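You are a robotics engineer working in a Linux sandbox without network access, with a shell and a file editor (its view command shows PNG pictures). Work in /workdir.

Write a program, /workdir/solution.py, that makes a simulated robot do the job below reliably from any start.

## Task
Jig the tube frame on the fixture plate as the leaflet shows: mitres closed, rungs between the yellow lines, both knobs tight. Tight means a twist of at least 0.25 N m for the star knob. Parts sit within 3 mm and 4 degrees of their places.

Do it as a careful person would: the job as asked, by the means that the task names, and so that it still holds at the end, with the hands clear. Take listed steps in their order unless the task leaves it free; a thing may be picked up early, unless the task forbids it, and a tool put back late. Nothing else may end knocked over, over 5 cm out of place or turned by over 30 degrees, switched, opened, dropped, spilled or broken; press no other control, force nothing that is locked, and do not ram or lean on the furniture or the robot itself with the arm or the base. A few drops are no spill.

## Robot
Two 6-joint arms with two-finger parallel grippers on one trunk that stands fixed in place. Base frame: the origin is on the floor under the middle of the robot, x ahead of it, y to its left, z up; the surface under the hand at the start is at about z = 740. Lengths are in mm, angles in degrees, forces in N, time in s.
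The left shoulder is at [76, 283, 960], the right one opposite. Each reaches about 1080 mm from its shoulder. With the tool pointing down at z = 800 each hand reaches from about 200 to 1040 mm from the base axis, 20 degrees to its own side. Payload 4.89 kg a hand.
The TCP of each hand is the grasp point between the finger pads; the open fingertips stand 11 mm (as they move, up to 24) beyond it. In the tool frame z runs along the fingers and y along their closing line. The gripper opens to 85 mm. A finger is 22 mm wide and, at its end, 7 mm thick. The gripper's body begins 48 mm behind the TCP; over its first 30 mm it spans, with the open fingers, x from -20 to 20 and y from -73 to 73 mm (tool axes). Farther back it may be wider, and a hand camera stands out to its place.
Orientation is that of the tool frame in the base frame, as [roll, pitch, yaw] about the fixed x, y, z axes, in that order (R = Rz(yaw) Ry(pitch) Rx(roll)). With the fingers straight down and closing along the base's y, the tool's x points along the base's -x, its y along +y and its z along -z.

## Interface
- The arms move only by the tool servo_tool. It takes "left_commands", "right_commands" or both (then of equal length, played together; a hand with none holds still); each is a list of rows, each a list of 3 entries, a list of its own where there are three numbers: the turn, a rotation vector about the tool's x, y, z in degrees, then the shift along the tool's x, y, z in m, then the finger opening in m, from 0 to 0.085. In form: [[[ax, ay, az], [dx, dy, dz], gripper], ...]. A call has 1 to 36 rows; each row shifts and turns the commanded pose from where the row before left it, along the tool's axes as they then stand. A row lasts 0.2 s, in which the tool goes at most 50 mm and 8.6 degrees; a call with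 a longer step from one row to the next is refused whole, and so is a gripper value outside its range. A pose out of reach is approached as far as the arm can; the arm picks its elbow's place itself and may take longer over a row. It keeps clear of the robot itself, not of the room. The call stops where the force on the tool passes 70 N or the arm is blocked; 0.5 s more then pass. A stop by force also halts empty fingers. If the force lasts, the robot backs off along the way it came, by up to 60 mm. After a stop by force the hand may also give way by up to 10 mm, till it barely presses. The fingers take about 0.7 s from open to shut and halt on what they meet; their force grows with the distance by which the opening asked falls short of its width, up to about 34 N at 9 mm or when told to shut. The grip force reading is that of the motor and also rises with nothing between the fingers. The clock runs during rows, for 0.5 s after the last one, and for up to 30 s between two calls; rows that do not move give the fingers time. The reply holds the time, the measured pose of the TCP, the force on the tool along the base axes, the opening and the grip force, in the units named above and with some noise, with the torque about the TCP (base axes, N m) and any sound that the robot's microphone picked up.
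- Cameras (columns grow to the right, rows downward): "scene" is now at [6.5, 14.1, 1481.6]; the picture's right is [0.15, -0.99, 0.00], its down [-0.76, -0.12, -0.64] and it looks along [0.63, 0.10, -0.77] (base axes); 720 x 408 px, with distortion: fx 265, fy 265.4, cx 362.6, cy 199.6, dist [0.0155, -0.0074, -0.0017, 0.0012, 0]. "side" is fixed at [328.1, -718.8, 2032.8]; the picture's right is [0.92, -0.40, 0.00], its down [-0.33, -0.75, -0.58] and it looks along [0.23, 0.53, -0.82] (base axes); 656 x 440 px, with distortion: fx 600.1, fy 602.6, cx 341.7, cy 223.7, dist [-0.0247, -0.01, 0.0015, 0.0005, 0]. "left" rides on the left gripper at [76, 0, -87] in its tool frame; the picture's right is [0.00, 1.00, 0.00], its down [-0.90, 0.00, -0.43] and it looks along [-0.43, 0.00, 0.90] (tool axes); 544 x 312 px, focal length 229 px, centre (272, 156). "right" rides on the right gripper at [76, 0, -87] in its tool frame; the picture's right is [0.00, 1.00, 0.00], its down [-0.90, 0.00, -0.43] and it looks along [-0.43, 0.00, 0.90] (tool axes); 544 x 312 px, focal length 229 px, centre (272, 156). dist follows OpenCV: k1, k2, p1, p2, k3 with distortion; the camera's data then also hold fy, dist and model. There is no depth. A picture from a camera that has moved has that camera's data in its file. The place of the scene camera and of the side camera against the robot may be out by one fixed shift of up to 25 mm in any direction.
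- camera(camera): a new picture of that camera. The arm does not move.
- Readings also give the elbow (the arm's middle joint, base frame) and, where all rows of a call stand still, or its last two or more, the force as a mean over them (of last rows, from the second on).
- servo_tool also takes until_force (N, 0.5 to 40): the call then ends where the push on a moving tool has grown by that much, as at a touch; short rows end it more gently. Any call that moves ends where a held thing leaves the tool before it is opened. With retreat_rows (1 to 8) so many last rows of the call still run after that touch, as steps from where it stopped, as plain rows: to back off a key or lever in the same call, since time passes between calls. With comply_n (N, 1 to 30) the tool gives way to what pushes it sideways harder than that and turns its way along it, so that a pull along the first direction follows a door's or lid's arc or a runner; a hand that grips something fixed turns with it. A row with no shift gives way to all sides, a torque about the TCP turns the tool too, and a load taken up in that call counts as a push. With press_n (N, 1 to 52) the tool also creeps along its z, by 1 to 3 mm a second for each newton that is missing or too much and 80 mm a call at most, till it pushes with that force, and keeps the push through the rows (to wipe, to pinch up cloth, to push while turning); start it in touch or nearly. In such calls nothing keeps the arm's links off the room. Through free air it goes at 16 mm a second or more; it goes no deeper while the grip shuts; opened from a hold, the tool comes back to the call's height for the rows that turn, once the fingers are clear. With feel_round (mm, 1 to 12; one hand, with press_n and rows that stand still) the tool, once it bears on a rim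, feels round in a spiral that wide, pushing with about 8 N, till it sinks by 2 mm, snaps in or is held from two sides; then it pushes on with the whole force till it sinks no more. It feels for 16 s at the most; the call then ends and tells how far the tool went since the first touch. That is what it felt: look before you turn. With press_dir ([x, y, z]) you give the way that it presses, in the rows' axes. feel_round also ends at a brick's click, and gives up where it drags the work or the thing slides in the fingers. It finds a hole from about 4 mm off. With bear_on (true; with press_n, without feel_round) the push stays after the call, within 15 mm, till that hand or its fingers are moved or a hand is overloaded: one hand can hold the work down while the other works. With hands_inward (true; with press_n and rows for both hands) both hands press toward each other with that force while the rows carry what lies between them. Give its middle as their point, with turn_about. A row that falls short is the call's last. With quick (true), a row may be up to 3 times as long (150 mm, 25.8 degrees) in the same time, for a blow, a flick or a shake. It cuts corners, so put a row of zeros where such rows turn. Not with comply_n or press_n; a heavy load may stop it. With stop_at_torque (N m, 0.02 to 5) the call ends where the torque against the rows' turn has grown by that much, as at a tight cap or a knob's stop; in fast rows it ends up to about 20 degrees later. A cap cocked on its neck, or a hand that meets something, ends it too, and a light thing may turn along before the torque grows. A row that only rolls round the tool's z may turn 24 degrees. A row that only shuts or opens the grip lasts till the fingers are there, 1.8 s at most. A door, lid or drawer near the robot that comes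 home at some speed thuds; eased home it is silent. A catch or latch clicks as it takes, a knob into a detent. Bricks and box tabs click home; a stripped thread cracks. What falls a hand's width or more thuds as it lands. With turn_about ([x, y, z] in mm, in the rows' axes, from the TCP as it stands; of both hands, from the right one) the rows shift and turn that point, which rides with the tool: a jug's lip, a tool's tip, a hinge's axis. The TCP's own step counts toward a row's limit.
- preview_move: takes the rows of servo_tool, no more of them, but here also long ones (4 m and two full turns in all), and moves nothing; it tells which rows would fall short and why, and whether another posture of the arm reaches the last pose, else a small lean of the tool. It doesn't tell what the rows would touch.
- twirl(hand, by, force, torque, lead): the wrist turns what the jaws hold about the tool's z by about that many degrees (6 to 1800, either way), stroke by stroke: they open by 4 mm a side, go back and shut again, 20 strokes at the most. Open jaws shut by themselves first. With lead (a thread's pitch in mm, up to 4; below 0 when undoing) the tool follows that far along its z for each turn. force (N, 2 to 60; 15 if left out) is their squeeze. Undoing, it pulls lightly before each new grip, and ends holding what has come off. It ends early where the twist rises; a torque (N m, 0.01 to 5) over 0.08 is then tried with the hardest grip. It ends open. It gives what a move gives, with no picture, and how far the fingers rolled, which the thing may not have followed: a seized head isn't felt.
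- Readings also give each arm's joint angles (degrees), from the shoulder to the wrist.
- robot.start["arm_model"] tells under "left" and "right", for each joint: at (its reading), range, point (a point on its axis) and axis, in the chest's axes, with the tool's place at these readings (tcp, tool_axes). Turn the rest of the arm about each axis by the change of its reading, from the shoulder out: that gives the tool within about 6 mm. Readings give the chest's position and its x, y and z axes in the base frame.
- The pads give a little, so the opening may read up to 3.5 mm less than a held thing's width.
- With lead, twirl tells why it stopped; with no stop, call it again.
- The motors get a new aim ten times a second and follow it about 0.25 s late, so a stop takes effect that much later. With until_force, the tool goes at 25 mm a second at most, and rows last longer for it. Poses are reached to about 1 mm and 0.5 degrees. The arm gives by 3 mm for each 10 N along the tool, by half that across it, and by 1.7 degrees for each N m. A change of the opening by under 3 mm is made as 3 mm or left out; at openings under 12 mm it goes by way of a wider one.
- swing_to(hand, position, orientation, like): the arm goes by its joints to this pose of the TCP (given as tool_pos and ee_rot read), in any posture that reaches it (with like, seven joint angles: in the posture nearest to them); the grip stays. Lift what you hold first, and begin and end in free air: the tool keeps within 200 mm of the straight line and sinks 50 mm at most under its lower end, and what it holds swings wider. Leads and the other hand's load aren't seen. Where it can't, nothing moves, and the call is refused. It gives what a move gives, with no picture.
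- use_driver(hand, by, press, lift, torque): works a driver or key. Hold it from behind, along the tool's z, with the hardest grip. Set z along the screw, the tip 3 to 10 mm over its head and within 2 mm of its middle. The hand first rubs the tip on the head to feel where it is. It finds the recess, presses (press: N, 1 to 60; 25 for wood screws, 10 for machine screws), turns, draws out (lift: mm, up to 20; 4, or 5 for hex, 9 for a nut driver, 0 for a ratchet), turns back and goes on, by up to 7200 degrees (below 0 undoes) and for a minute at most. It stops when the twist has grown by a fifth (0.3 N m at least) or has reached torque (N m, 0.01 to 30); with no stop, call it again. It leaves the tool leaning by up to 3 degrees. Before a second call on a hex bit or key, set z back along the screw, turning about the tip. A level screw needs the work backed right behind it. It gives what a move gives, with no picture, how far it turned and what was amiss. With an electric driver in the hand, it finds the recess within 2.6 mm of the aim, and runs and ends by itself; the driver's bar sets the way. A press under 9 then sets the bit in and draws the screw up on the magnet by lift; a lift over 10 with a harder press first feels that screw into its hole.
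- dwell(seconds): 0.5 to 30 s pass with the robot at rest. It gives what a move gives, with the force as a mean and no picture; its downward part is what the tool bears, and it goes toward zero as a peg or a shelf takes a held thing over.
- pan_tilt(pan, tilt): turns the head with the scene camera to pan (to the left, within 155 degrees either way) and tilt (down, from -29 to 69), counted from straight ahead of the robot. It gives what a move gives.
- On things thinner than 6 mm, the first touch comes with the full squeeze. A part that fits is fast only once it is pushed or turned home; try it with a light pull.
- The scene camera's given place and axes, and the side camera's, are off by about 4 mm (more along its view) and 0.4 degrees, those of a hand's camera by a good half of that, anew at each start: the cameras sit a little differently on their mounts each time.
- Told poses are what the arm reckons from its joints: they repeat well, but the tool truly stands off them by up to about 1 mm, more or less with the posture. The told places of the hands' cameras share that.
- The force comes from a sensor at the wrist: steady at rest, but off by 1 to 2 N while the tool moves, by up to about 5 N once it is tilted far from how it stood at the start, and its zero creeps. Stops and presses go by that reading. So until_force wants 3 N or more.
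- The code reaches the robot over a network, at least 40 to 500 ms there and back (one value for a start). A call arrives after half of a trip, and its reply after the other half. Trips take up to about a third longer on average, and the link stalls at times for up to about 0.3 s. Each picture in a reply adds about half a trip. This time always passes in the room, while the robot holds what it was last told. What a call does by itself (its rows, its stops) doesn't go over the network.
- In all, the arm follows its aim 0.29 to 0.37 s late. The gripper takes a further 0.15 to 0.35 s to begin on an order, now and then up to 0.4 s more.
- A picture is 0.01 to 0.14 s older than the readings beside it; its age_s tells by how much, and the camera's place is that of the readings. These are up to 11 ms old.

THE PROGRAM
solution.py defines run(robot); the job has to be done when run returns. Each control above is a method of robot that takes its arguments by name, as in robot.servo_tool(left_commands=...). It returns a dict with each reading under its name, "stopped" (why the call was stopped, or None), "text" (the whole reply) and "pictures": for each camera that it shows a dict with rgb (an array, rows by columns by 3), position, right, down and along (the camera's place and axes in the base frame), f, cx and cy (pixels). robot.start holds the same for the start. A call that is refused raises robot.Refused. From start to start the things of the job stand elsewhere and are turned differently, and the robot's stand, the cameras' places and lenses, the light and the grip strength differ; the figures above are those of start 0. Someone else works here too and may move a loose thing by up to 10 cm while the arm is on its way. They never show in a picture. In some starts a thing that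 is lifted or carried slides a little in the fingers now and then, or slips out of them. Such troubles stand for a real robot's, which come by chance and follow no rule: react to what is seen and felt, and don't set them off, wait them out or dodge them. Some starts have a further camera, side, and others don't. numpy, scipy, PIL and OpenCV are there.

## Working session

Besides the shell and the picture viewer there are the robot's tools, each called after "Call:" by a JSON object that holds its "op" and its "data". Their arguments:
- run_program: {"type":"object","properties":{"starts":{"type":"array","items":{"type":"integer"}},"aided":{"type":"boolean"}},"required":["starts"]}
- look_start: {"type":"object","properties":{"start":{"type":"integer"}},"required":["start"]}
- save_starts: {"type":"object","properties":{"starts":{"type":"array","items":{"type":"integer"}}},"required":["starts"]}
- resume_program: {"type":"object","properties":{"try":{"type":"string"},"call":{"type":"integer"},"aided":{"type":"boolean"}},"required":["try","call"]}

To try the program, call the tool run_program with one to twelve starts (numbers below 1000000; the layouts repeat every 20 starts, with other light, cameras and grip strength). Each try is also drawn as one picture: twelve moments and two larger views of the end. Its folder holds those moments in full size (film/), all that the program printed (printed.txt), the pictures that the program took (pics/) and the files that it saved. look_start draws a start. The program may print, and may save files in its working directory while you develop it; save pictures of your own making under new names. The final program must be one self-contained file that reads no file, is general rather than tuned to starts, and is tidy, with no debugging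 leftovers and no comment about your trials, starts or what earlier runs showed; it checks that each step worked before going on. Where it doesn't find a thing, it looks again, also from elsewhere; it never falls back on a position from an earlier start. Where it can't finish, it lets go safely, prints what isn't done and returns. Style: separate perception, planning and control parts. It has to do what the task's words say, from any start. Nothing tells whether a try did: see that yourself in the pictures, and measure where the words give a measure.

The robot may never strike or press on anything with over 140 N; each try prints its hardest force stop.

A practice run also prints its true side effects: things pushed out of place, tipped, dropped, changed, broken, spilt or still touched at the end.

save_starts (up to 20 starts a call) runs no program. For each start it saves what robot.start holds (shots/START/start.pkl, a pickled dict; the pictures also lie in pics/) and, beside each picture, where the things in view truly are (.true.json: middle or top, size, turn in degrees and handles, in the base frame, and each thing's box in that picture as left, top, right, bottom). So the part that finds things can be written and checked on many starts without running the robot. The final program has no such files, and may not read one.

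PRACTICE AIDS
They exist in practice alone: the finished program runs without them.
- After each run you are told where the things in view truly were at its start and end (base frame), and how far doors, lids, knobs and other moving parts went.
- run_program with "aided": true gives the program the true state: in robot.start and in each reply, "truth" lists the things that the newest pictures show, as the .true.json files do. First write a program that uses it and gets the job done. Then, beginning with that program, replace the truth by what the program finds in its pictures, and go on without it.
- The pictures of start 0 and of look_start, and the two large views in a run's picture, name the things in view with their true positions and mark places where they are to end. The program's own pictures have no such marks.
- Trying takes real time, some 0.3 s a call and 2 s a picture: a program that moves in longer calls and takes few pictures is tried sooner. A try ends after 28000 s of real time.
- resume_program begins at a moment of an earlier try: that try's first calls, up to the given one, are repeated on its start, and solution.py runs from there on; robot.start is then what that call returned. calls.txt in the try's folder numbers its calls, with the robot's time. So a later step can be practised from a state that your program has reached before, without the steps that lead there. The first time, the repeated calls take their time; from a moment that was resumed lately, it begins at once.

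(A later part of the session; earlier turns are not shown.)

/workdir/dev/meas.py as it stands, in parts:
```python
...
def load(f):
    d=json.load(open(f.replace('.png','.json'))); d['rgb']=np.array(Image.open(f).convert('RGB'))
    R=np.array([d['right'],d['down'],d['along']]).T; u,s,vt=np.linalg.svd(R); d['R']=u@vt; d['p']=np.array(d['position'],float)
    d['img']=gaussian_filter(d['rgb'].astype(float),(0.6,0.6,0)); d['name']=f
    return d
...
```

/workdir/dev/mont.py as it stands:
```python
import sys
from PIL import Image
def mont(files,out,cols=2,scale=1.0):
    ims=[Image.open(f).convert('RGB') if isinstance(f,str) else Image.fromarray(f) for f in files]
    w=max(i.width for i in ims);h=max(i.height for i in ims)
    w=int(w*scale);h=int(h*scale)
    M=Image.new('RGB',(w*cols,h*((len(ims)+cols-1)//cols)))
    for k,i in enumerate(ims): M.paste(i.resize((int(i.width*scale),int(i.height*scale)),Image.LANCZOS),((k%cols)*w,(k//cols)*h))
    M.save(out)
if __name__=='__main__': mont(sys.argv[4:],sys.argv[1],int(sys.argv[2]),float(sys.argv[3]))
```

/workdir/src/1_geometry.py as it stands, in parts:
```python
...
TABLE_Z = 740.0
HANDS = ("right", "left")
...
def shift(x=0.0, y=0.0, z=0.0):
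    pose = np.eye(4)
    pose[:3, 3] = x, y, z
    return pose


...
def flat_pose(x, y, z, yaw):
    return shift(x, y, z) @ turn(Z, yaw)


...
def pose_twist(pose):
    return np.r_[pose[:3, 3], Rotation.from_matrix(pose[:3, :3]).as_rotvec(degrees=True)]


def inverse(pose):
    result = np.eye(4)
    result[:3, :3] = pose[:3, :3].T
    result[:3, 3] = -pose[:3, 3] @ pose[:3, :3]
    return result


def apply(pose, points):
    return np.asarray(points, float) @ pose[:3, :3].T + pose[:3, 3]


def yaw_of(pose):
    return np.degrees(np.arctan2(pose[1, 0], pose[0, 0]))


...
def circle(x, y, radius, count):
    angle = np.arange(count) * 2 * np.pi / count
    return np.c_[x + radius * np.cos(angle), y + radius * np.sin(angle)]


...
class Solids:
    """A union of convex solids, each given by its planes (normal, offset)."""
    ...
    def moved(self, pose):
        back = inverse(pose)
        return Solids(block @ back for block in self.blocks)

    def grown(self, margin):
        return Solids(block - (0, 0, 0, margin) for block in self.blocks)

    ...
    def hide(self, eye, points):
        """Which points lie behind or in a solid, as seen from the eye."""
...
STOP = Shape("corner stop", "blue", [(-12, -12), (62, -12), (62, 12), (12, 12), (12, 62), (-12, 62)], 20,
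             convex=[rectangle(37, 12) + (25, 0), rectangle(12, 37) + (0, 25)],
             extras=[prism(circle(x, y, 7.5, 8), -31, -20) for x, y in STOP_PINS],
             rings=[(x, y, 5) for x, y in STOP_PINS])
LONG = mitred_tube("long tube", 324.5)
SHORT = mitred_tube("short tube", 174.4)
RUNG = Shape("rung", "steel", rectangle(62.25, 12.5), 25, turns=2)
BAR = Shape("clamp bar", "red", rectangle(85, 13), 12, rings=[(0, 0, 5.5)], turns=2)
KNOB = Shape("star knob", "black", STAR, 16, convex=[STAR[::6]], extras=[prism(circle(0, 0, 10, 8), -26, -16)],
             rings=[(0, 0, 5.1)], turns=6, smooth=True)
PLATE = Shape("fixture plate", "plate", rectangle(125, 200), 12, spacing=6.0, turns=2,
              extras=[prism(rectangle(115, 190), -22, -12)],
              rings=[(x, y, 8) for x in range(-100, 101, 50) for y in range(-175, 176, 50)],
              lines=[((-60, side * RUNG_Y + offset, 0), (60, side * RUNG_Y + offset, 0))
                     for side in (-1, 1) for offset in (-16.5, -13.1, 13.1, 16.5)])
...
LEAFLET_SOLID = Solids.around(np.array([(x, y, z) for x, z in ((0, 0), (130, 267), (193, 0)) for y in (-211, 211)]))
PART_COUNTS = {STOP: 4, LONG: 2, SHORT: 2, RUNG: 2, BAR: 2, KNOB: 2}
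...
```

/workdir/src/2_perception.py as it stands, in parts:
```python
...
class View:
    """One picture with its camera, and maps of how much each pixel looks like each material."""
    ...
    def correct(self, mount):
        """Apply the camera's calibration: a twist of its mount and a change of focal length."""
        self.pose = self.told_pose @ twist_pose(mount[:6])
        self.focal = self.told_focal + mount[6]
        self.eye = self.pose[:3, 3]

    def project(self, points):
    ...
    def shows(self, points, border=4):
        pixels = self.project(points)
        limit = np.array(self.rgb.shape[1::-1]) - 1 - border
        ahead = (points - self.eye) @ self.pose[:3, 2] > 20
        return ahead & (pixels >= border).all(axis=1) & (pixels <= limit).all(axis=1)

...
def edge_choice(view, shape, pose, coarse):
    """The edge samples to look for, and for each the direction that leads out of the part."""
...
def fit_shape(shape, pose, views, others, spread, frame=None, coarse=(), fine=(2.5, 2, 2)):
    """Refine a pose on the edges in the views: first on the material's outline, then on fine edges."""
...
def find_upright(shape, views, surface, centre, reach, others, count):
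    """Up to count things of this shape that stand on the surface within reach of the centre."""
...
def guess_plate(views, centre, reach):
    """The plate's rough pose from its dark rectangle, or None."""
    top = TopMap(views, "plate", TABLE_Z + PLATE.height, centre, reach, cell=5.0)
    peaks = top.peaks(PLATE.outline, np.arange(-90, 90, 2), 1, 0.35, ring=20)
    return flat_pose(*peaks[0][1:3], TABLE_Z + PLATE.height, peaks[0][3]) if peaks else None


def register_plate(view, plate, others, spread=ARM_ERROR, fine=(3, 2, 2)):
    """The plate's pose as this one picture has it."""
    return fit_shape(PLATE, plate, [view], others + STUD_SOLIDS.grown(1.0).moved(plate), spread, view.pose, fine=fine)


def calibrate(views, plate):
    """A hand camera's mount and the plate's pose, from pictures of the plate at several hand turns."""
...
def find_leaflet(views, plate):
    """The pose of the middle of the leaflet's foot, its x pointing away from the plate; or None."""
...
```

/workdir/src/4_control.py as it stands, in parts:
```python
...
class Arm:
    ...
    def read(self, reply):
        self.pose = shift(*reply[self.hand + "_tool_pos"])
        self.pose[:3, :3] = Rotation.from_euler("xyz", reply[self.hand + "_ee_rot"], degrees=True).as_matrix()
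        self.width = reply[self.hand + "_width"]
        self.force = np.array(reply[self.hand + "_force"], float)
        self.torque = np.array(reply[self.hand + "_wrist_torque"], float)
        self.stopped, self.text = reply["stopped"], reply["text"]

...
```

Call:
{"op": "run_program", "data": {"starts": [5,7,10,15,16,17]}}

```text
start 5: the program ran to its end; ended at 79 s after 41 calls; force stops 0; side effects: none; picture: runs/006_start5/film.png
truly, at the start (base frame, mm): corner stop middle [500.0, -126.0, 756.0], turned 43.0 degrees; corner stop middle [648.0, -183.0, 756.0], turned -27.0 degrees; corner stop middle [991.0, -293.0, 756.0], turned 99.0 degrees; corner stop middle [544.0, -384.0, 756.0], turned 54.0 degrees; long mitred tube middle [797.0, 334.0, 752.0], turned 3.0 degrees; short mitred tube middle [616.0, 476.0, 752.0], turned 2.0 degrees; square-cut rung middle [797.0, 461.0, 752.0], turned -2.0 degrees; red clamp bar middle [858.0, 184.0, 746.0], turned -86.0 degrees; long mitred tube middle [632.0, 402.0, 752.0], turned 2.0 degrees; short mitred tube middle [596.0, 552.0, 752.0], turned -9.0 degrees; square-cut rung middle [770.0, 580.0, 752.0], turned -16.0 degrees; red clamp bar middle [861.0, -55.0, 746.0], turned -104.0 degrees; star knob middle [748.0, -179.0, 753.0], turned -113.0 degrees; star knob middle [821.0, -259.0, 753.0], turned -57.0 degrees
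truly, at the end (base frame, mm): corner stop middle [500.0, -126.0, 756.0], turned 43.0 degrees; corner stop middle [648.0, -183.0, 756.0], turned -27.0 degrees; corner stop middle [991.0, -293.0, 756.0], turned 99.0 degrees; corner stop middle [544.0, -384.0, 756.0], turned 54.0 degrees; long mitred tube middle [797.0, 334.0, 752.0], turned 3.0 degrees; short mitred tube middle [616.0, 476.0, 752.0], turned 2.0 degrees; square-cut rung middle [797.0, 461.0, 752.0], turned -2.0 degrees; red clamp bar middle [858.0, 184.0, 746.0], turned -86.0 degrees; long mitred tube middle [632.0, 402.0, 752.0], turned 2.0 degrees; short mitred tube middle [596.0, 552.0, 752.0], turned -9.0 degrees; square-cut rung middle [770.0, 580.0, 752.0], turned -16.0 degrees; red clamp bar middle [861.0, -55.0, 746.0], turned -104.0 degrees; star knob middle [748.0, -179.0, 753.0], turned -113.0 degrees; star knob middle [821.0, -259.0, 753.0], turned -57.0 degrees
[665.  95. 762.] 0.0
right (-60, -40, 310) True [ 0.33  0.7   0.22  0.13 -0.   -0.2 ]
right (-40, -130, 220) True [-0.13  0.73  0.6   0.1  -0.1   0.1 ]
right (-190, -60, 170) True [-0.31  0.4  -0.5  -0.   -0.2   0.  ]
right (-60, 10, 230) True [ 0.08  0.38 -0.09  0.07  0.    0.1 ]
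right (110, -120, 300) False [-0.15  0.57 -0.2   0.1  -0.   -0.2 ]
right (60, -330, 320) True [-0.45  0.5  -1.02 -0.    0.2  -0.  ]
right (40, -520, 320) True [ 0.29  0.3  -0.14  0.   -0.   -0.  ]
right (-170, -330, 320) True [-0.53  0.3  -0.62 -0.1   0.   -0.  ]
right (140, -380, 320) True [ 0.09  0.1  -0.69  0.22 -0.   -0.2 ]
left (-60, 40, 310) True [-0.06 -0.2   0.77 -0.2   0.2   0.  ]
left (-40, 130, 220) True [-0.02 -0.2   0.2   0.2   0.2  -0.  ]
left (-190, 60, 170) True [-0.32 -0.2   0.23  0.13 -0.2   0.1 ]
left (-60, -10, 230) True [ 0.52 -0.37  0.24 -0.1  -0.1  -0.  ]
left (110, 120, 300) True [-0.1  0.4  0.9  0.2 -0.1  0. ]
left (60, 330, 320) True [-0.38  0.7   0.12 -0.1  -0.1  -0.  ]
left (40, 520, 320) True [-0.05  0.3  -0.01 -0.08 -0.2  -0.1 ]
left (-170, 330, 320) True [-1.05 -0.5  -0.12 -0.24  0.   -0.29]
left (140, 380, 320) True [-0.13  0.1   0.7  -0.11  0.1   0.1 ]

start 7: the program ran to its end; ended at 68 s after 41 calls; force stops 0; side effects: none; picture: runs/006_start7/film.png
truly, at the start (base frame, mm): corner stop middle [705.0, -352.0, 756.0], turned -134.0 degrees; corner stop middle [476.0, -405.0, 756.0], turned -110.0 degrees; corner stop middle [644.0, -535.0, 756.0], turned -92.0 degrees; corner stop middle [946.0, -405.0, 756.0], turned 31.0 degrees; long mitred tube middle [725.0, 140.0, 752.0], turned 3.0 degrees; short mitred tube middle [620.0, 268.0, 752.0], turned 1.0 degrees; square-cut rung middle [845.0, 268.0, 752.0], turned -1.0 degrees; red clamp bar middle [834.0, 16.0, 746.0], turned -103.0 degrees; long mitred tube middle [771.0, 204.0, 752.0], turned 4.0 degrees; short mitred tube middle [700.0, 362.0, 752.0], turned 0.0 degrees; square-cut rung middle [920.0, 330.0, 752.0], turned 1.0 degrees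; red clamp bar middle [837.0, -230.0, 746.0], turned -99.0 degrees; star knob middle [807.0, -383.0, 753.0], turned -89.0 degrees; star knob middle [826.0, -463.0, 753.0], turned 93.0 degrees
truly, at the end (base frame, mm): corner stop middle [705.0, -352.0, 756.0], turned -134.0 degrees; corner stop middle [476.0, -405.0, 756.0], turned -110.0 degrees; corner stop middle [644.0, -535.0, 756.0], turned -92.0 degrees; corner stop middle [946.0, -405.0, 756.0], turned 31.0 degrees; long mitred tube middle [725.0, 140.0, 752.0], turned 3.0 degrees; short mitred tube middle [620.0, 268.0, 752.0], turned 1.0 degrees; square-cut rung middle [845.0, 268.0, 752.0], turned -1.0 degrees; red clamp bar middle [834.0, 16.0, 746.0], turned -103.0 degrees; long mitred tube middle [771.0, 204.0, 752.0], turned 4.0 degrees; short mitred tube middle [700.0, 362.0, 752.0], turned 0.0 degrees; square-cut rung middle [920.0, 330.0, 752.0], turned 1.0 degrees; red clamp bar middle [837.0, -230.0, 746.0], turned -99.0 degrees; star knob middle [807.0, -383.0, 753.0], turned -89.0 degrees; star knob middle [826.0, -463.0, 753.0], turned 93.0 degrees
[ 690. -100.  762.] 0.0
right (-60, -40, 310) True [ 0.4   0.7   0.43 -0.    0.2   0.  ]
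right (-40, -130, 220) True [-0.45  0.08 -0.2  -0.1   0.   -0.  ]
right (-190, -60, 170) True [ 0.56  0.2  -0.32 -0.07 -0.1   0.1 ]
right (-60, 10, 230) True [ 0.68  0.78 -0.24 -0.1   0.    0.  ]
right (110, -120, 300) True [ 0.1  0.9 -0.1  0.1  0.2 -0.2]
right (60, -330, 320) True [-0.61 -0.1  -0.74 -0.02 -0.1   0.1 ]
right (40, -520, 320) True [ 0.19  0.3  -0.16 -0.14 -0.2   0.2 ]
right (-170, -330, 320) True [-0.36  0.2   0.03 -0.06  0.1   0.29]
right (140, -380, 320) True [ 0.14 -0.4  -0.18 -0.19  0.   -0.1 ]
left (-60, 40, 310) True [ 0.18 -0.6   0.5  -0.21 -0.    0.1 ]
left (-40, 130, 220) True [-0.49 -0.39 -0.4  -0.   -0.1  -0.1 ]
left (-190, 60, 170) True [-0.38 -0.7   0.03 -0.15 -0.    0.19]
left (-60, -10, 230) True [ 0.42 -0.13  0.    0.13  0.1  -0.1 ]
left (110, 120, 300) False [-0.22 -0.2   0.3   0.    0.1  -0.2 ]
left (60, 330, 320) True [-0.34  0.4  -0.58 -0.06  0.2  -0.2 ]
left (40, 520, 320) True [ 0.2   0.5   0.25 -0.06 -0.1  -0.2 ]
left (-170, 330, 320) True [ 0.2   0.    0.25 -0.08  0.2  -0.1 ]
left (140, 380, 320) False [-0.57 -0.45  0.36  0.21 -0.   -0.1 ]

start 10: the program ran to its end; ended at 70 s after 41 calls; force stops 0; side effects: none; picture: runs/006_start10/film.png
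truly, at the start (base frame, mm): corner stop middle [662.0, -158.0, 756.0], turned -102.0 degrees; corner stop middle [553.0, -175.0, 756.0], turned -100.0 degrees; corner stop middle [761.0, -174.0, 756.0], turned 90.0 degrees; corner stop middle [704.0, -320.0, 756.0], turned 85.0 degrees; long mitred tube middle [786.0, 361.0, 752.0], turned 0.0 degrees; short mitred tube middle [663.0, 453.0, 752.0], turned -177.0 degrees; square-cut rung middle [888.0, 470.0, 752.0], turned -5.0 degrees; red clamp bar middle [896.0, 199.0, 746.0], turned -90.0 degrees; long mitred tube middle [765.0, 407.0, 752.0], turned 0.0 degrees; short mitred tube middle [613.0, 553.0, 752.0], turned 19.0 degrees; square-cut rung middle [895.0, 565.0, 752.0], turned 21.0 degrees; red clamp bar middle [891.0, 7.0, 746.0], turned -88.0 degrees; star knob middle [881.0, -187.0, 753.0], turned -59.0 degrees; star knob middle [964.0, -288.0, 753.0], turned -69.0 degrees
truly, at the end (base frame, mm): corner stop middle [662.0, -158.0, 756.0], turned -102.0 degrees; corner stop middle [553.0, -175.0, 756.0], turned -100.0 degrees; corner stop middle [761.0, -174.0, 756.0], turned 90.0 degrees; corner stop middle [704.0, -320.0, 756.0], turned 85.0 degrees; long mitred tube middle [786.0, 361.0, 752.0], turned 0.0 degrees; short mitred tube middle [663.0, 453.0, 752.0], turned -177.0 degrees; square-cut rung middle [888.0, 470.0, 752.0], turned -5.0 degrees; red clamp bar middle [896.0, 199.0, 746.0], turned -90.0 degrees; long mitred tube middle [765.0, 407.0, 752.0], turned 0.0 degrees; short mitred tube middle [613.0, 553.0, 752.0], turned 19.0 degrees; square-cut rung middle [895.0, 565.0, 752.0], turned 21.0 degrees; red clamp bar middle [891.0, 7.0, 746.0], turned -88.0 degrees; star knob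 middle [881.0, -187.0, 753.0], turned -59.0 degrees; star knob middle [964.0, -288.0, 753.0], turned -69.0 degrees
[750. 105. 762.] 0.0
right (-60, -40, 310) True [ 0.47  0.2  -0.07  0.21 -0.   -0.1 ]
right (-40, -130, 220) True [-0.22 -0.37 -0.3   0.   -0.1   0.1 ]
right (-190, -60, 170) True [ 0.22  0.   -0.44  0.05 -0.1   0.19]
right (-60, 10, 230) True [ 0.31  0.63  0.08 -0.07 -0.2  -0.1 ]
right (110, -120, 300) False [-0.69  0.06 -0.2   0.    0.    0.2 ]
right (60, -330, 320) True [ 0.2  -0.5  -0.67 -0.06  0.2  -0.2 ]
right (40, -520, 320) True [ 0.19 -0.3  -0.16  0.04  0.   -0.2 ]
right (-170, -330, 320) True [-0.2   0.6  -0.76  0.08  0.    0.1 ]
right (140, -380, 320) False [-0.03 -0.34 -0.5  -0.18  0.   -0.2 ]
left (-60, 40, 310) True [ 0.13  0.1   0.19  0.01  0.1  -0.1 ]
left (-40, 130, 220) True [-0.2   0.27 -0.3  -0.   -0.    0.  ]
left (-190, 60, 170) True [-0.09 -0.5  -0.04  0.13  0.    0.1 ]
left (-60, -10, 230) True [ 0.55  0.06 -0.38 -0.05 -0.1  -0.19]
left (110, 120, 300) False [-0.62 -0.05 -0.3   0.1   0.1  -0.1 ]
left (60, 330, 320) True [ 0.06  0.   -0.5   0.06 -0.1   0.2 ]
left (40, 520, 320) True [ 0.27  0.2  -0.05  0.06 -0.2   0.2 ]
left (-170, 330, 320) True [ 0.26 -0.3  -0.97  0.2  -0.   -0.  ]
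left (140, 380, 320) False [-0.37  0.03 -0.53 -0.1   0.2   0.  ]

start 15: the program ran to its end; ended at 73 s after 41 calls; force stops 0; side effects: none; picture: runs/006_start15/film.png
truly, at the start (base frame, mm): corner stop middle [724.0, -225.0, 756.0], turned 90.0 degrees; corner stop middle [527.0, -264.0, 756.0], turned -24.0 degrees; corner stop middle [997.0, -226.0, 756.0], turned 87.0 degrees; corner stop middle [744.0, -370.0, 756.0], turned -5.0 degrees; long mitred tube middle [769.0, 284.0, 752.0], turned -2.0 degrees; short mitred tube middle [700.0, 420.0, 752.0], turned -7.0 degrees; square-cut rung middle [890.0, 413.0, 752.0], turned -11.0 degrees; red clamp bar middle [1096.0, 388.0, 746.0], turned -99.0 degrees; long mitred tube middle [788.0, 348.0, 752.0], turned 4.0 degrees; short mitred tube middle [647.0, 504.0, 752.0], turned 17.0 degrees; square-cut rung middle [835.0, 495.0, 752.0], turned 0.0 degrees; red clamp bar middle [947.0, -67.0, 746.0], turned 71.0 degrees; star knob middle [912.0, -224.0, 753.0], turned -103.0 degrees; star knob middle [855.0, -336.0, 753.0], turned -23.0 degrees
truly, at the end (base frame, mm): corner stop middle [724.0, -225.0, 756.0], turned 90.0 degrees; corner stop middle [527.0, -264.0, 756.0], turned -24.0 degrees; corner stop middle [997.0, -226.0, 756.0], turned 87.0 degrees; corner stop middle [744.0, -370.0, 756.0], turned -5.0 degrees; long mitred tube middle [769.0, 284.0, 752.0], turned -2.0 degrees; short mitred tube middle [700.0, 420.0, 752.0], turned -7.0 degrees; square-cut rung middle [890.0, 413.0, 752.0], turned -11.0 degrees; red clamp bar middle [1096.0, 388.0, 746.0], turned -99.0 degrees; long mitred tube middle [788.0, 348.0, 752.0], turned 4.0 degrees; short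 mitred tube middle [647.0, 504.0, 752.0], turned 17.0 degrees; square-cut rung middle [835.0, 495.0, 752.0], turned 0.0 degrees; red clamp bar middle [947.0, -67.0, 746.0], turned 71.0 degrees; star knob middle [912.0, -224.0, 753.0], turned -103.0 degrees; star knob middle [855.0, -336.0, 753.0], turned -23.0 degrees
[785.  50. 762.] -2.0
right (-60, -40, 310) False [ 0.6  -0.01  0.76 -0.01  0.2   0.1 ]
right (-40, -130, 220) True [-0.52  0.38  0.6  -0.2  -0.    0.1 ]
right (-190, -60, 170) True [ 0.96  0.43  0.3   0.2  -0.1   0.  ]
right (-60, 10, 230) True [ 0.01 -0.79  1.03  0.27 -0.1   0.1 ]
right (110, -120, 300) False [ 1.03 -0.35  0.8  -0.1   0.2   0.2 ]
right (60, -330, 320) True [-0.17  0.65  0.58 -0.08  0.2  -0.1 ]
right (40, -520, 320) True [-0.08  1.23  0.7   0.02  0.   -0.1 ]
right (-170, -330, 320) True [ 0.64 -0.13  0.54  0.16  0.2   0.2 ]
right (140, -380, 320) False [ 0.65 -0.65  0.87  0.19  0.1   0.1 ]
left (-60, 40, 310) True [ 0.58  0.73  0.05  0.01 -0.2  -0.1 ]
left (-40, 130, 220) True [ 0.61  0.15 -0.3   0.    0.    0.  ]
left (-190, 60, 170) True [-0.44 -0.19 -0.26  0.07 -0.2  -0.1 ]
left (-60, -10, 230) True [-0.24  0.29 -0.38  0.   -0.2  -0.  ]
left (110, 120, 300) False [ 0.03  0.53 -0.3  -0.1  -0.1   0.1 ]
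left (60, 330, 320) True [ 0.24 -0.68  0.05 -0.18  0.1  -0.1 ]
left (40, 520, 320) True [ 0.26 -0.92 -0.46 -0.18  0.   -0.1 ]
left (-170, 330, 320) True [ 0.74 -0.23 -0.25  0.1   0.1  -0.  ]
left (140, 380, 320) False [ 0.69 -0.06 -0.94 -0.01  0.1   0.1 ]

start 16: the program ran to its end; ended at 67 s after 41 calls; force stops 0; side effects: none; picture: runs/006_start16/film.png
truly, at the start (base frame, mm): corner stop middle [552.0, -338.0, 756.0], turned -112.0 degrees; corner stop middle [671.0, -382.0, 756.0], turned -121.0 degrees; corner stop middle [809.0, -258.0, 756.0], turned -114.0 degrees; corner stop middle [819.0, -429.0, 756.0], turned 127.0 degrees; long mitred tube middle [808.0, 245.0, 752.0], turned 6.0 degrees; short mitred tube middle [705.0, 368.0, 752.0], turned 3.0 degrees; square-cut rung middle [946.0, 374.0, 752.0], turned -5.0 degrees; red clamp bar middle [952.0, 89.0, 746.0], turned -98.0 degrees; long mitred tube middle [803.0, 308.0, 752.0], turned -1.0 degrees; short mitred tube middle [685.0, 428.0, 752.0], turned 2.0 degrees; square-cut rung middle [888.0, 440.0, 752.0], turned 1.0 degrees; red clamp bar middle [948.0, -120.0, 746.0], turned -82.0 degrees; star knob middle [951.0, -268.0, 753.0], turned 15.0 degrees; star knob middle [1051.0, -268.0, 753.0], turned 71.0 degrees
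truly, at the end (base frame, mm): corner stop middle [552.0, -338.0, 756.0], turned -112.0 degrees; corner stop middle [671.0, -382.0, 756.0], turned -121.0 degrees; corner stop middle [809.0, -258.0, 756.0], turned -114.0 degrees; corner stop middle [819.0, -429.0, 756.0], turned 127.0 degrees; long mitred tube middle [808.0, 245.0, 752.0], turned 6.0 degrees; short mitred tube middle [705.0, 368.0, 752.0], turned 3.0 degrees; square-cut rung middle [946.0, 374.0, 752.0], turned -5.0 degrees; red clamp bar middle [952.0, 89.0, 746.0], turned -98.0 degrees; long mitred tube middle [803.0, 308.0, 752.0], turned -1.0 degrees; short mitred tube middle [685.0, 428.0, 752.0], turned 2.0 degrees; square-cut rung middle [888.0, 440.0, 752.0], turned 1.0 degrees; red clamp bar middle [948.0, -120.0, 746.0], turned -82.0 degrees; star knob middle [951.0, -268.0, 753.0], turned 15.0 degrees; star knob middle [1051.0, -268.0, 753.0], turned 71.0 degrees
[815.  20. 762.] 0.0
right (-60, -40, 310) False [-0.27  0.13  0.23  0.11  0.1  -0.1 ]
right (-40, -130, 220) True [ 0.03 -0.11  0.    0.   -0.   -0.  ]
right (-190, -60, 170) True [ 0.53 -0.3   0.31  0.03 -0.1   0.1 ]
right (-60, 10, 230) True [-0.15 -0.17 -0.05  0.25 -0.2   0.19]
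right (110, -120, 300) False [-0.41 -0.68 -0.2   0.   -0.2   0.2 ]
right (60, -330, 320) True [ 0.13 -0.1   0.13 -0.1   0.1   0.  ]
right (40, -520, 320) True [ 0.25  0.2   0.05 -0.1   0.1   0.  ]
right (-170, -330, 320) True [ 0.46 -0.4  -0.    0.08  0.1   0.1 ]
right (140, -380, 320) False [-0.07 -0.75  0.3  -0.    0.3  -0.  ]
left (-60, 40, 310) True [ 0.   -0.2   0.37 -0.1  -0.1  -0.  ]
left (-40, 130, 220) True [-0.4   0.24 -0.4  -0.   -0.    0.1 ]
left (-190, 60, 170) True [ 0.22 -0.2  -0.44  0.23  0.1   0.1 ]
left (-60, -10, 230) True [ 0.44 -0.43 -0.3   0.07 -0.1   0.1 ]
left (110, 120, 300) False [-0.13 -0.38 -0.6   0.1   0.2   0.2 ]
left (60, 330, 320) True [ 0.35  0.   -0.44 -0.28  0.   -0.1 ]
left (40, 520, 320) True [-0.06  0.1  -0.42 -0.26 -0.1  -0.2 ]
left (-170, 330, 320) True [ 0.24 -0.1  -0.87 -0.28 -0.1  -0.1 ]
left (140, 380, 320) False [-0.34 -0.   -0.12 -0.11  0.1   0.1 ]

start 17: the program ran to its end; ended at 69 s after 41 calls; force stops 0; side effects: none; picture: runs/006_start17/film.png
truly, at the start (base frame, mm): corner stop middle [716.0, -478.0, 756.0], turned -71.0 degrees; corner stop middle [531.0, -339.0, 756.0], turned -145.0 degrees; corner stop middle [685.0, -295.0, 756.0], turned -51.0 degrees; corner stop middle [974.0, -329.0, 756.0], turned -155.0 degrees; long mitred tube middle [733.0, 242.0, 752.0], turned -4.0 degrees; short mitred tube middle [604.0, 370.0, 752.0], turned -6.0 degrees; square-cut rung middle [845.0, 360.0, 752.0], turned -3.0 degrees; red clamp bar middle [842.0, 106.0, 746.0], turned -104.0 degrees; long mitred tube middle [684.0, 311.0, 752.0], turned 1.0 degrees; short mitred tube middle [626.0, 431.0, 752.0], turned 4.0 degrees; square-cut rung middle [852.0, 440.0, 752.0], turned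 -31.0 degrees; red clamp bar middle [844.0, -105.0, 746.0], turned -71.0 degrees; star knob middle [801.0, -266.0, 753.0], turned -113.0 degrees; star knob middle [865.0, -368.0, 753.0], turned -86.0 degrees
truly, at the end (base frame, mm): corner stop middle [716.0, -478.0, 756.0], turned -71.0 degrees; corner stop middle [531.0, -339.0, 756.0], turned -145.0 degrees; corner stop middle [685.0, -295.0, 756.0], turned -51.0 degrees; corner stop middle [974.0, -329.0, 756.0], turned -155.0 degrees; long mitred tube middle [733.0, 242.0, 752.0], turned -4.0 degrees; short mitred tube middle [604.0, 370.0, 752.0], turned -6.0 degrees; square-cut rung middle [845.0, 360.0, 752.0], turned -3.0 degrees; red clamp bar middle [842.0, 106.0, 746.0], turned -104.0 degrees; long mitred tube middle [684.0, 311.0, 752.0], turned 1.0 degrees; short mitred tube middle [626.0, 431.0, 752.0], turned 4.0 degrees; square-cut rung middle [852.0, 440.0, 752.0], turned -31.0 degrees; red clamp bar middle [844.0, -105.0, 746.0], turned -71.0 degrees; star knob middle [801.0, -266.0, 753.0], turned -113.0 degrees; star knob middle [865.0, -368.0, 753.0], turned -86.0 degrees
[705. -10. 762.] 0.0
right (-60, -40, 310) True [-0.35  0.7   0.02 -0.1   0.   -0.  ]
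right (-40, -130, 220) True [-0.11 -0.29  0.    0.2   0.1  -0.  ]
right (-190, -60, 170) True [-0.06  0.6   0.05  0.15  0.    0.19]
right (-60, 10, 230) True [ 0.28  0.22  0.07 -0.1   0.    0.  ]
right (110, -120, 300) False [-0.14 -0.01 -0.6  -0.   -0.1  -0.2 ]
right (60, -330, 320) True [-0.06  0.1  -0.42 -0.16 -0.1  -0.2 ]
right (40, -520, 320) True [ 0.62 -0.4  -0.28 -0.18 -0.2  -0.1 ]
right (-170, -330, 320) True [-0.15 -0.1  -0.03  0.12 -0.2  -0.1 ]
right (140, -380, 320) False [-0.43 -0.45  0.67  0.09  0.2   0.1 ]
left (-60, 40, 310) True [ 0.76 -0.4  -0.02 -0.2   0.2   0.  ]
left (-40, 130, 220) True [ 0.11 -0.38 -0.4  -0.1  -0.    0.2 ]
left (-190, 60, 170) True [ 0.47 -0.4   0.12 -0.12 -0.    0.29]
left (-60, -10, 230) True [ 0.53  0.36 -0.07 -0.03 -0.3   0.1 ]
left (110, 120, 300) False [-0.07  0.11 -0.1  -0.2  -0.2  -0.  ]
left (60, 330, 320) True [-0.34  0.1  -0.07  0.22  0.1  -0.1 ]
left (40, 520, 320) True [-0.02 -0.5  -0.62  0.06  0.    0.2 ]
left (-170, 330, 320) True [ 0.23 -0.6  -0.36 -0.32  0.1   0.1 ]
left (140, 380, 320) False [-0.01 -0.19 -0.5  -0.11 -0.    0.1 ]
```

```bash
cd /workdir; ls runs/006_start5; cat > dev/off.py <<'E'
import sys,pickle,json,glob,time; sys.path.insert(0,'dev'); sys.path.insert(0,'.')
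import numpy as np, cv2
np.set_printoptions(precision=2,suppress=True,linewidth=200)
src=''.join(open(f).read() for f in sorted(glob.glob('src/[0-9]*.py')))
open('/tmp/sol_lib.py','w').write(src); sys.path.insert(0,'/tmp')
from sol_lib import *
import sol_lib as S
from mont import mont
def mkview(d,wood=None):
    h=d['camera']
    if h not in HANDS: return View(d['picture'])
    T=shift(*d[h+'_tool_pos']); T[:3,:3]=Rotation.from_euler('xyz',d[h+'_ee_rot'],degrees=True).as_matrix()
    v=View(d['picture'],T,d[h+'_width'],wood); v.hand=h; v.call=d['call']; return v
def truth(s):
    T={}
    for f in glob.glob(f'shots/{s%20}/pics/*.true.json'):
        for t in json.load(open(f))['things']: T[(t['name'],tuple(t['centre']))]=t
    return list(T.values())
NAMES={STOP:'corner stop',LONG:'long mitred tube',SHORT:'short mitred tube',RUNG:'square-cut rung',BAR:'red clamp bar',KNOB:'star knob'}
def draw(v,items,k=2,others=Solids(),gamma=1):
    im=cv2.resize(v.rgb,None,fx=k,fy=k,interpolation=cv2.INTER_CUBIC)
    if gamma!=1: im=(255*(im/255.)**gamma).astype(np.uint8)
    for sh,p in items:
        ch,_=edge_choice(v,sh,p,False); P=apply(p,sh.points); ch=ch&v.shows(P)
        ch[ch]=~(sh.solids.grown(-.4).moved(p)+others+v.fingers.grown(1)).hide(v.eye,P[ch])
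        for u in v.project(P[ch]): cv2.circle(im,(int(round((u[0]+.5)*k-.5)),int(round((u[1]+.5)*k-.5))),0 if k<3 else 1,(0,255,0),-1)
    return im
E
cat > dev/t1.py <<'E'
from off import *
for s in map(int,sys.argv[1:]):
    D=pickle.load(open(f'runs/006_start{s}/shots.pkl','rb')); V=[mkview(d) for d in D['shots']]
    t=time.time(); plate=guess_plate(V[:1],(700,0),500); H={h:[v for v in V[1:] if v.hand==h] for h in HANDS}
    plate=guess_plate(H['right'][:1],plate[:3,3],330)
    f=fit_shape(PLATE,plate,H['right'][:1],Solids(),(30,30,5,.5,.5,10),coarse=(8,4),fine=(5,3,2)); plate=f.pose
    plate=flat_pose(*plate[:2,3],762,yaw_of(plate))
    for h in HANDS:
        m,p,sp=calibrate(H[h][:4],plate); print(s,h,m,p[:3,3],round(yaw_of(p),2),round(sp,3),round(f.support,2))
        for v in H[h]: v.correct(m)
        print('    drift',[pose_twist(inverse(p)@register_plate(v,p,Solids()).pose)[[0,1,2,5]] for v in H[h][:5]])
    plate=p; print('  t',round(time.time()-t,1)); t=time.time()
    leaf=find_leaflet(V[1:],plate); print('  leaflet',leaf[:2,3],yaw_of(leaf),round(time.time()-t,1))
    others=PLATE.solids.moved(plate)+LEAFLET_SOLID.moved(leaf); T=truth(s); items=[(PLATE,plate)]
    for sh,n in PART_COUNTS.items():
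        t=time.time(); fs=find_upright(sh,V[1:],TABLE_Z,plate[:3,3]+(50,0,0),580,others,n+1); o=[]
        for f in fs:
            c=apply(f.pose,sh.middle); tt=min((x for x in T if x['name']==NAMES[sh]),key=lambda x:np.linalg.norm(c-x['centre']))
            o.append('%s %.1f s%.2f n%d'%((c-tt['centre'])[:2].round(1),(yaw_of(f.pose)-tt['yaw']+15)%30-15,f.support,f.seen)); items.append((sh,f.pose))
        for f in fs: others+=sh.solids.moved(f.pose)
        print('  ',sh.name,len(fs)==n,' | '.join(o),round(time.time()-t,1))
    ims=[draw(v,items,1,others.grown(-.5)) for v in V[1:]]
    for im,v in zip(ims,V[1:]):
        P=apply(leaf,[(0,-210,0),(0,210,0),(130,210,267),(130,-210,267)]); P=np.vstack([np.linspace(P[i-1],P[i],60) for i in range(4)]); P=P[v.shows(P)]
        for u in v.project(P): cv2.circle(im,(int(u[0]),int(u[1])),1,(255,0,255),-1)
    mont([ims[i] for i in (0,2,4,5,8,13,14,15,17)],f'pics/s{s}.png',3)
E
python3 dev/t1.py 5 7 10 15 16 17
```

```text
calls.txt
film
film.png
pics
printed.txt
shots.pkl
solution.py
5 right [-0.48 -2.    3.06 -0.05  0.14  0.09 -0.43] [674.26  99.81 761.58] -0.03 0.137 1.0
    drift [array([ 0.03,  0.02,  0.03, -0.  ]), array([ 0.  , -0.  , -0.02, -0.02]), array([-0.03,  0.02,  0.04,  0.02]), array([-0.01, -0.02, -0.04, -0.01]), array([-0.09,  0.23,  0.01, -0.  ])]
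5 left [-1.05  1.03  0.75 -0.11 -0.23  0.14 -0.07] [674.85  99.91 762.04] -0.03 0.132 1.0
    drift [array([ 0.01, -0.03,  0.02,  0.01]), array([-0.03,  0.04,  0.05, -0.01]), array([-0.02,  0.01,  0.04,  0.  ]), array([-0.  ,  0.01, -0.08,  0.01]), array([ 0.04,  0.2 ,  0.02, -0.  ])]
  t 1.3
  leaflet [918.85 -14.26] -2.034550666809082 0.5
   corner stop True [-1.  -0.4] 0.4 s0.93 n418 | [-0.8 -0.4] 0.1 s0.91 n706 | [-0.3  0. ] -0.3 s0.91 n811 | [-0.5 -0.6] 0.1 s0.91 n1390 2.5
   long tube True [0.  0.2] 0.2 s1.00 n1308 | [-0.6 -0.6] -0.2 s0.98 n1598 8.3
   short tube False [ 0.6 -0.2] 0.2 s1.00 n301 | [ 0.4 -0.4] -0.3 s1.00 n464 | [ 105.2 -146.2] 0.9 s0.76 n1039 6.7
   rung True [ 0.5 -0.6] -0.3 s1.00 n283 | [ 0.5 -0. ] 0.2 s0.97 n731 5.3
   clamp bar True [-1.1 -0.3] 0.1 s1.00 n1169 | [-0.3  0.2] 0.1 s0.99 n1620 5.6
   star knob True [-0.4 -0. ] -0.5 s0.96 n497 | [-0.6 -0.2] 0.1 s0.95 n390 4.4
7 right [-0.92 -0.82 -1.23  0.05  0.26  0.18 -0.97] [675.48 -98.78 761.97] 0.03 0.181 1.0
    drift [array([-0.07, -0.01, -0.07,  0.01]), array([ 0.06,  0.12, -0.19, -0.01]), array([-0.09, -0.02,  0.18,  0.  ]), array([ 0.06,  0.02, -0.15, -0.02]), array([-0.35,  0.57, -0.23,  0.  ])]
7 left [ 2.43 -0.83 -3.85 -0.17  0.1  -0.15 -0.03] [674.77 -99.79 761.38] -0.05 0.237 1.0
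    drift [array([ 0.01, -0.09,  0.05, -0.  ]), array([ 0.03, -0.02,  0.02,  0.01]), array([ 0.02,  0.04, -0.1 ,  0.01]), array([-0.  , -0.01,  0.04,  0.01]), array([-0.06,  0.12,  0.22,  0.01])]
  t 1.4
  leaflet [ 915.77 -100.04] -0.05122181773185729 0.5
   corner stop True [0.6 0.8] 0.6 s1.00 n363 | [0.8 1.2] 0.0 s0.94 n605 | [0.2 1.1] 0.3 s0.86 n350 | [0.6 1.1] 0.5 s0.84 n1388 2.5
   long tube True [-0.3 -0.2] 0.4 s0.98 n1859 | [0.3 0.5] 0.3 s0.96 n1627 8.3
   short tube False [-0.3  0.5] -0.5 s1.00 n268 | [ 0.5 -0.2] -0.6 s0.98 n516 | [ 179.9 -123.7] 2.3 s0.74 n1020 6.7
   rung True [-0.6 -0.1] -0.2 s0.93 n610 | [-0.  -0.5] 0.6 s0.93 n743 5.2
   clamp bar True [0.5 0.7] 0.2 s0.95 n1536 | [0.  0.4] -0.0 s0.82 n1243 4.6
   star knob True [1.2 1. ] 1.1 s0.94 n413 | [1.2 1. ] 0.1 s0.89 n381 4.1
10 right [-1.39 -0.78  5.14 -0.1   0.07 -0.07 -0.75] [725.76 100.31 761.82] -0.11 0.431 0.97
    drift [array([ 0.04, -0.14, -0.2 , -0.  ]), array([ 0.1 ,  0.08, -0.19, -0.01]), array([-0.12,  0.04,  0.07,  0.01]), array([ 0.16, -0.02, -0.23,  0.03]), array([0.08, 0.58, 0.24, 0.  ])]
10 left [-1.49 -1.7   5.87 -0.1  -0.17 -0.06 -0.29] [724.91  99.91 761.8 ] -0.18 0.416 0.97
    drift [array([ 0.03, -0.01, -0.16,  0.03]), array([ 0.1 , -0.  , -0.03,  0.02]), array([-0.12, -0.01,  0.11, -0.02]), array([ 0.14,  0.01, -0.31, -0.  ]), array([-0.22,  0.11,  0.25, -0.02])]
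  t 1.3
  leaflet [935.91  57.02] -1.1807411909103394 0.5
   corner stop True [0.2 1.1] -0.5 s0.97 n326 | [0.6 0.4] -0.5 s0.87 n1019 | [ 0.1 -0.2] 0.3 s0.80 n1346 | [ 0.3 -0.3] 0.1 s0.78 n530 2.4
   long tube True [ 0.  -0.1] -0.6 s0.98 n1734 | [ 0.5 -0. ] -0.1 s0.91 n1580 8.0
   short tube False [198.5 -92.9] -3.5 s1.00 n914 | [-0.2  0.1] -0.2 s1.00 n353 | [0.8 0.1] 0.3 s0.91 n475 6.9
   rung True [ 0.2 -0.8] -0.4 s0.96 n725 | [-0.  -0.2] -0.3 s0.92 n411 5.4
   clamp bar True [ 0.6 -0.5] 0.4 s0.88 n1681 | [0.5 0.1] -0.1 s0.83 n1755 5.1
   star knob True [ 0.3 -0.5] 0.0 s0.89 n435 | [ 0.1 -0.2] 0.3 s0.77 n295 3.9
15 right [-1.08 -0.62  5.49 -0.06  0.1  -0.07  0.15] [773.19  49.37 761.13] 0.08 0.431 0.95
    drift [array([-0.06,  0.01, -0.29, -0.03]), array([ 0.11,  0.01,  0.11, -0.01]), array([-0.09,  0.06, -0.16,  0.06]), array([ 0.18, -0.05, -0.17,  0.02]), array([ 0.  ,  0.16, -0.07, -0.03])]
15 left [-1.11 -0.01  3.17  0.04 -0.17  0.02 -0.46] [774.43  49.91 762.03] -0.12 0.18 0.95
    drift [array([-0.03, -0.07, -0.2 ,  0.02]), array([0.02, 0.03, 0.17, 0.01]), array([-0.04,  0.06,  0.02, -0.01]), array([ 0.05,  0.01, -0.09, -0.01]), array([-0.07,  0.22,  0.25,  0.05])]
  t 1.3
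  leaflet [1012.43   49.34] -0.1158464178442955 0.4
   corner stop True [-1.4 -0.9] 0.1 s0.97 n398 | [-1.4 -0. ] 0.1 s0.90 n567 | [-1.5  0.1] 0.1 s0.82 n1109 | [-2.  -0.2] -0.1 s0.76 n800 2.3
   long tube True [-0.3 -0.6] -0.4 s0.94 n1757 | [-0.6  0.1] -0.1 s0.90 n1631 7.9
   short tube False [-0.1  0.1] 0.3 s1.00 n487 | [ 0.  -0.2] -0.4 s0.99 n337 | [162.6 -66.7] 10.9 s0.71 n1139 6.0
   rung True [-0.5  0.3] 0.2 s1.00 n461 | [-0.3 -0.7] -0.3 s0.95 n823 5.2
   clamp bar True [ 0.  -0.7] 0.4 s1.00 n702 | [-1.5 -0.7] 0.1 s0.91 n1630 5.2
   star knob True [-1.6 -0.8] 1.5 s0.91 n439 | [-1.8  0.2] 0.9 s0.89 n373 4.1
16 right [-0.1  -0.61  1.47  0.17 -0.02 -0.1  -0.02] [774.09   1.15 761.48] -0.04 0.232 1.0
    drift [array([-0.11, -0.15, -0.11,  0.01]), array([ 0.05,  0.05, -0.01, -0.  ]), array([-0.06,  0.02,  0.03,  0.01]), array([ 0.1 , -0.05, -0.17,  0.01]), array([-0.32,  0.1 ,  0.11,  0.01])]
16 left [ 2.61 -2.87 -4.83 -0.2  -0.28  0.03 -1.25] [774.86   0.2  761.41] -0.08 0.261 1.0
    drift [array([-0.02,  0.06, -0.12,  0.02]), array([ 0.1 , -0.03, -0.22,  0.01]), array([-0.04, -0.12,  0.09, -0.04]), array([-0.02,  0.02, -0.08,  0.03]), array([-0.4 ,  0.11, -0.16, -0.  ])]
  t 1.3
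  leaflet [1030.86   14.8 ] -0.08176905661821364 0.5
   corner stop True [-0.6  1.6] -0.4 s0.95 n469 | [-0.5  0.9] 0.7 s0.94 n730 | [-0.7  1.3] 0.5 s0.87 n543 | [-1.3  1.1] 0.4 s0.82 n1699 2.2
   long tube True [0.4 0.7] 0.3 s0.89 n2066 | [0.4 0.5] -0.2 s0.88 n1697 7.9
   short tube False [0.3 0.3] -0.5 s1.00 n531 | [0.2 0.4] -0.3 s0.99 n452 | [173.6 -61.1] -4.3 s0.72 n1177 6.7
   rung True [ 0.6 -0.1] -0.3 s1.00 n722 | [-0.3 -0.3] -0.3 s0.95 n788 5.8
   clamp bar True [-1.4  1.2] 0.2 s0.99 n1409 | [-0.5  0.8] 0.1 s0.95 n1919 4.9
   star knob True [-1.   0.8] 0.2 s0.92 n431 | [-1.4  0.8] -0.4 s0.83 n196 4.3
17 right [ 1.69  1.24 -3.08 -0.05 -0.24 -0.   -0.44] [676.27   0.32 762.03] -0.21 0.198 0.99
    drift [array([ 0.05,  0.04,  0.06, -0.01]), array([-0.09,  0.04,  0.08,  0.  ]), array([-0.03, -0.13,  0.01,  0.  ]), array([ 0.04,  0.03, -0.06,  0.  ]), array([ 0.27,  0.51, -0.06, -0.02])]
17 left [-0.07  0.41 -0.57  0.01 -0.47 -0.29 -0.  ] [674.25   0.   761.76] -0.01 0.353 0.99
    drift [array([-0.13, -0.04, -0.14,  0.02]), array([ 0.11, -0.06, -0.09,  0.01]), array([-0.03, -0.01,  0.02, -0.01]), array([ 0.11,  0.01, -0.15,  0.  ]), array([-0.41, -0.47,  0.06, -0.01])]
  t 1.4
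  leaflet [921.25 -21.03] -2.0078423023223877 0.6
   corner stop True [ 0.7 -0.3] 0.5 s0.88 n1170 | [ 0.6 -0.1] 0.1 s0.84 n275 | [0.9 0.6] -0.4 s0.82 n498 | [ 1.7 -0.8] 0.4 s0.78 n616 2.5
   long tube True [-0.7 -0.7] -0.1 s0.97 n1701 | [-0.5 -0.1] -0.4 s0.96 n1350 8.3
   short tube True [-0.9 -0.1] -0.1 s0.99 n360 | [-0.8 -0.8] -0.4 s0.96 n446 6.7
   rung True [-0.7 -0.9] -0.4 s0.97 n511 | [-0.5 -0.5] -0.1 s0.89 n732 5.3
   clamp bar True [ 0.8 -0.6] 0.3 s0.81 n1365 | [-0.5 -0.6] -0.1 s0.69 n1377 4.6
   star knob True [ 1.  -0.3] -0.1 s0.89 n445 | [ 1.3 -0.9] 0.3 s0.86 n345 4.0
```

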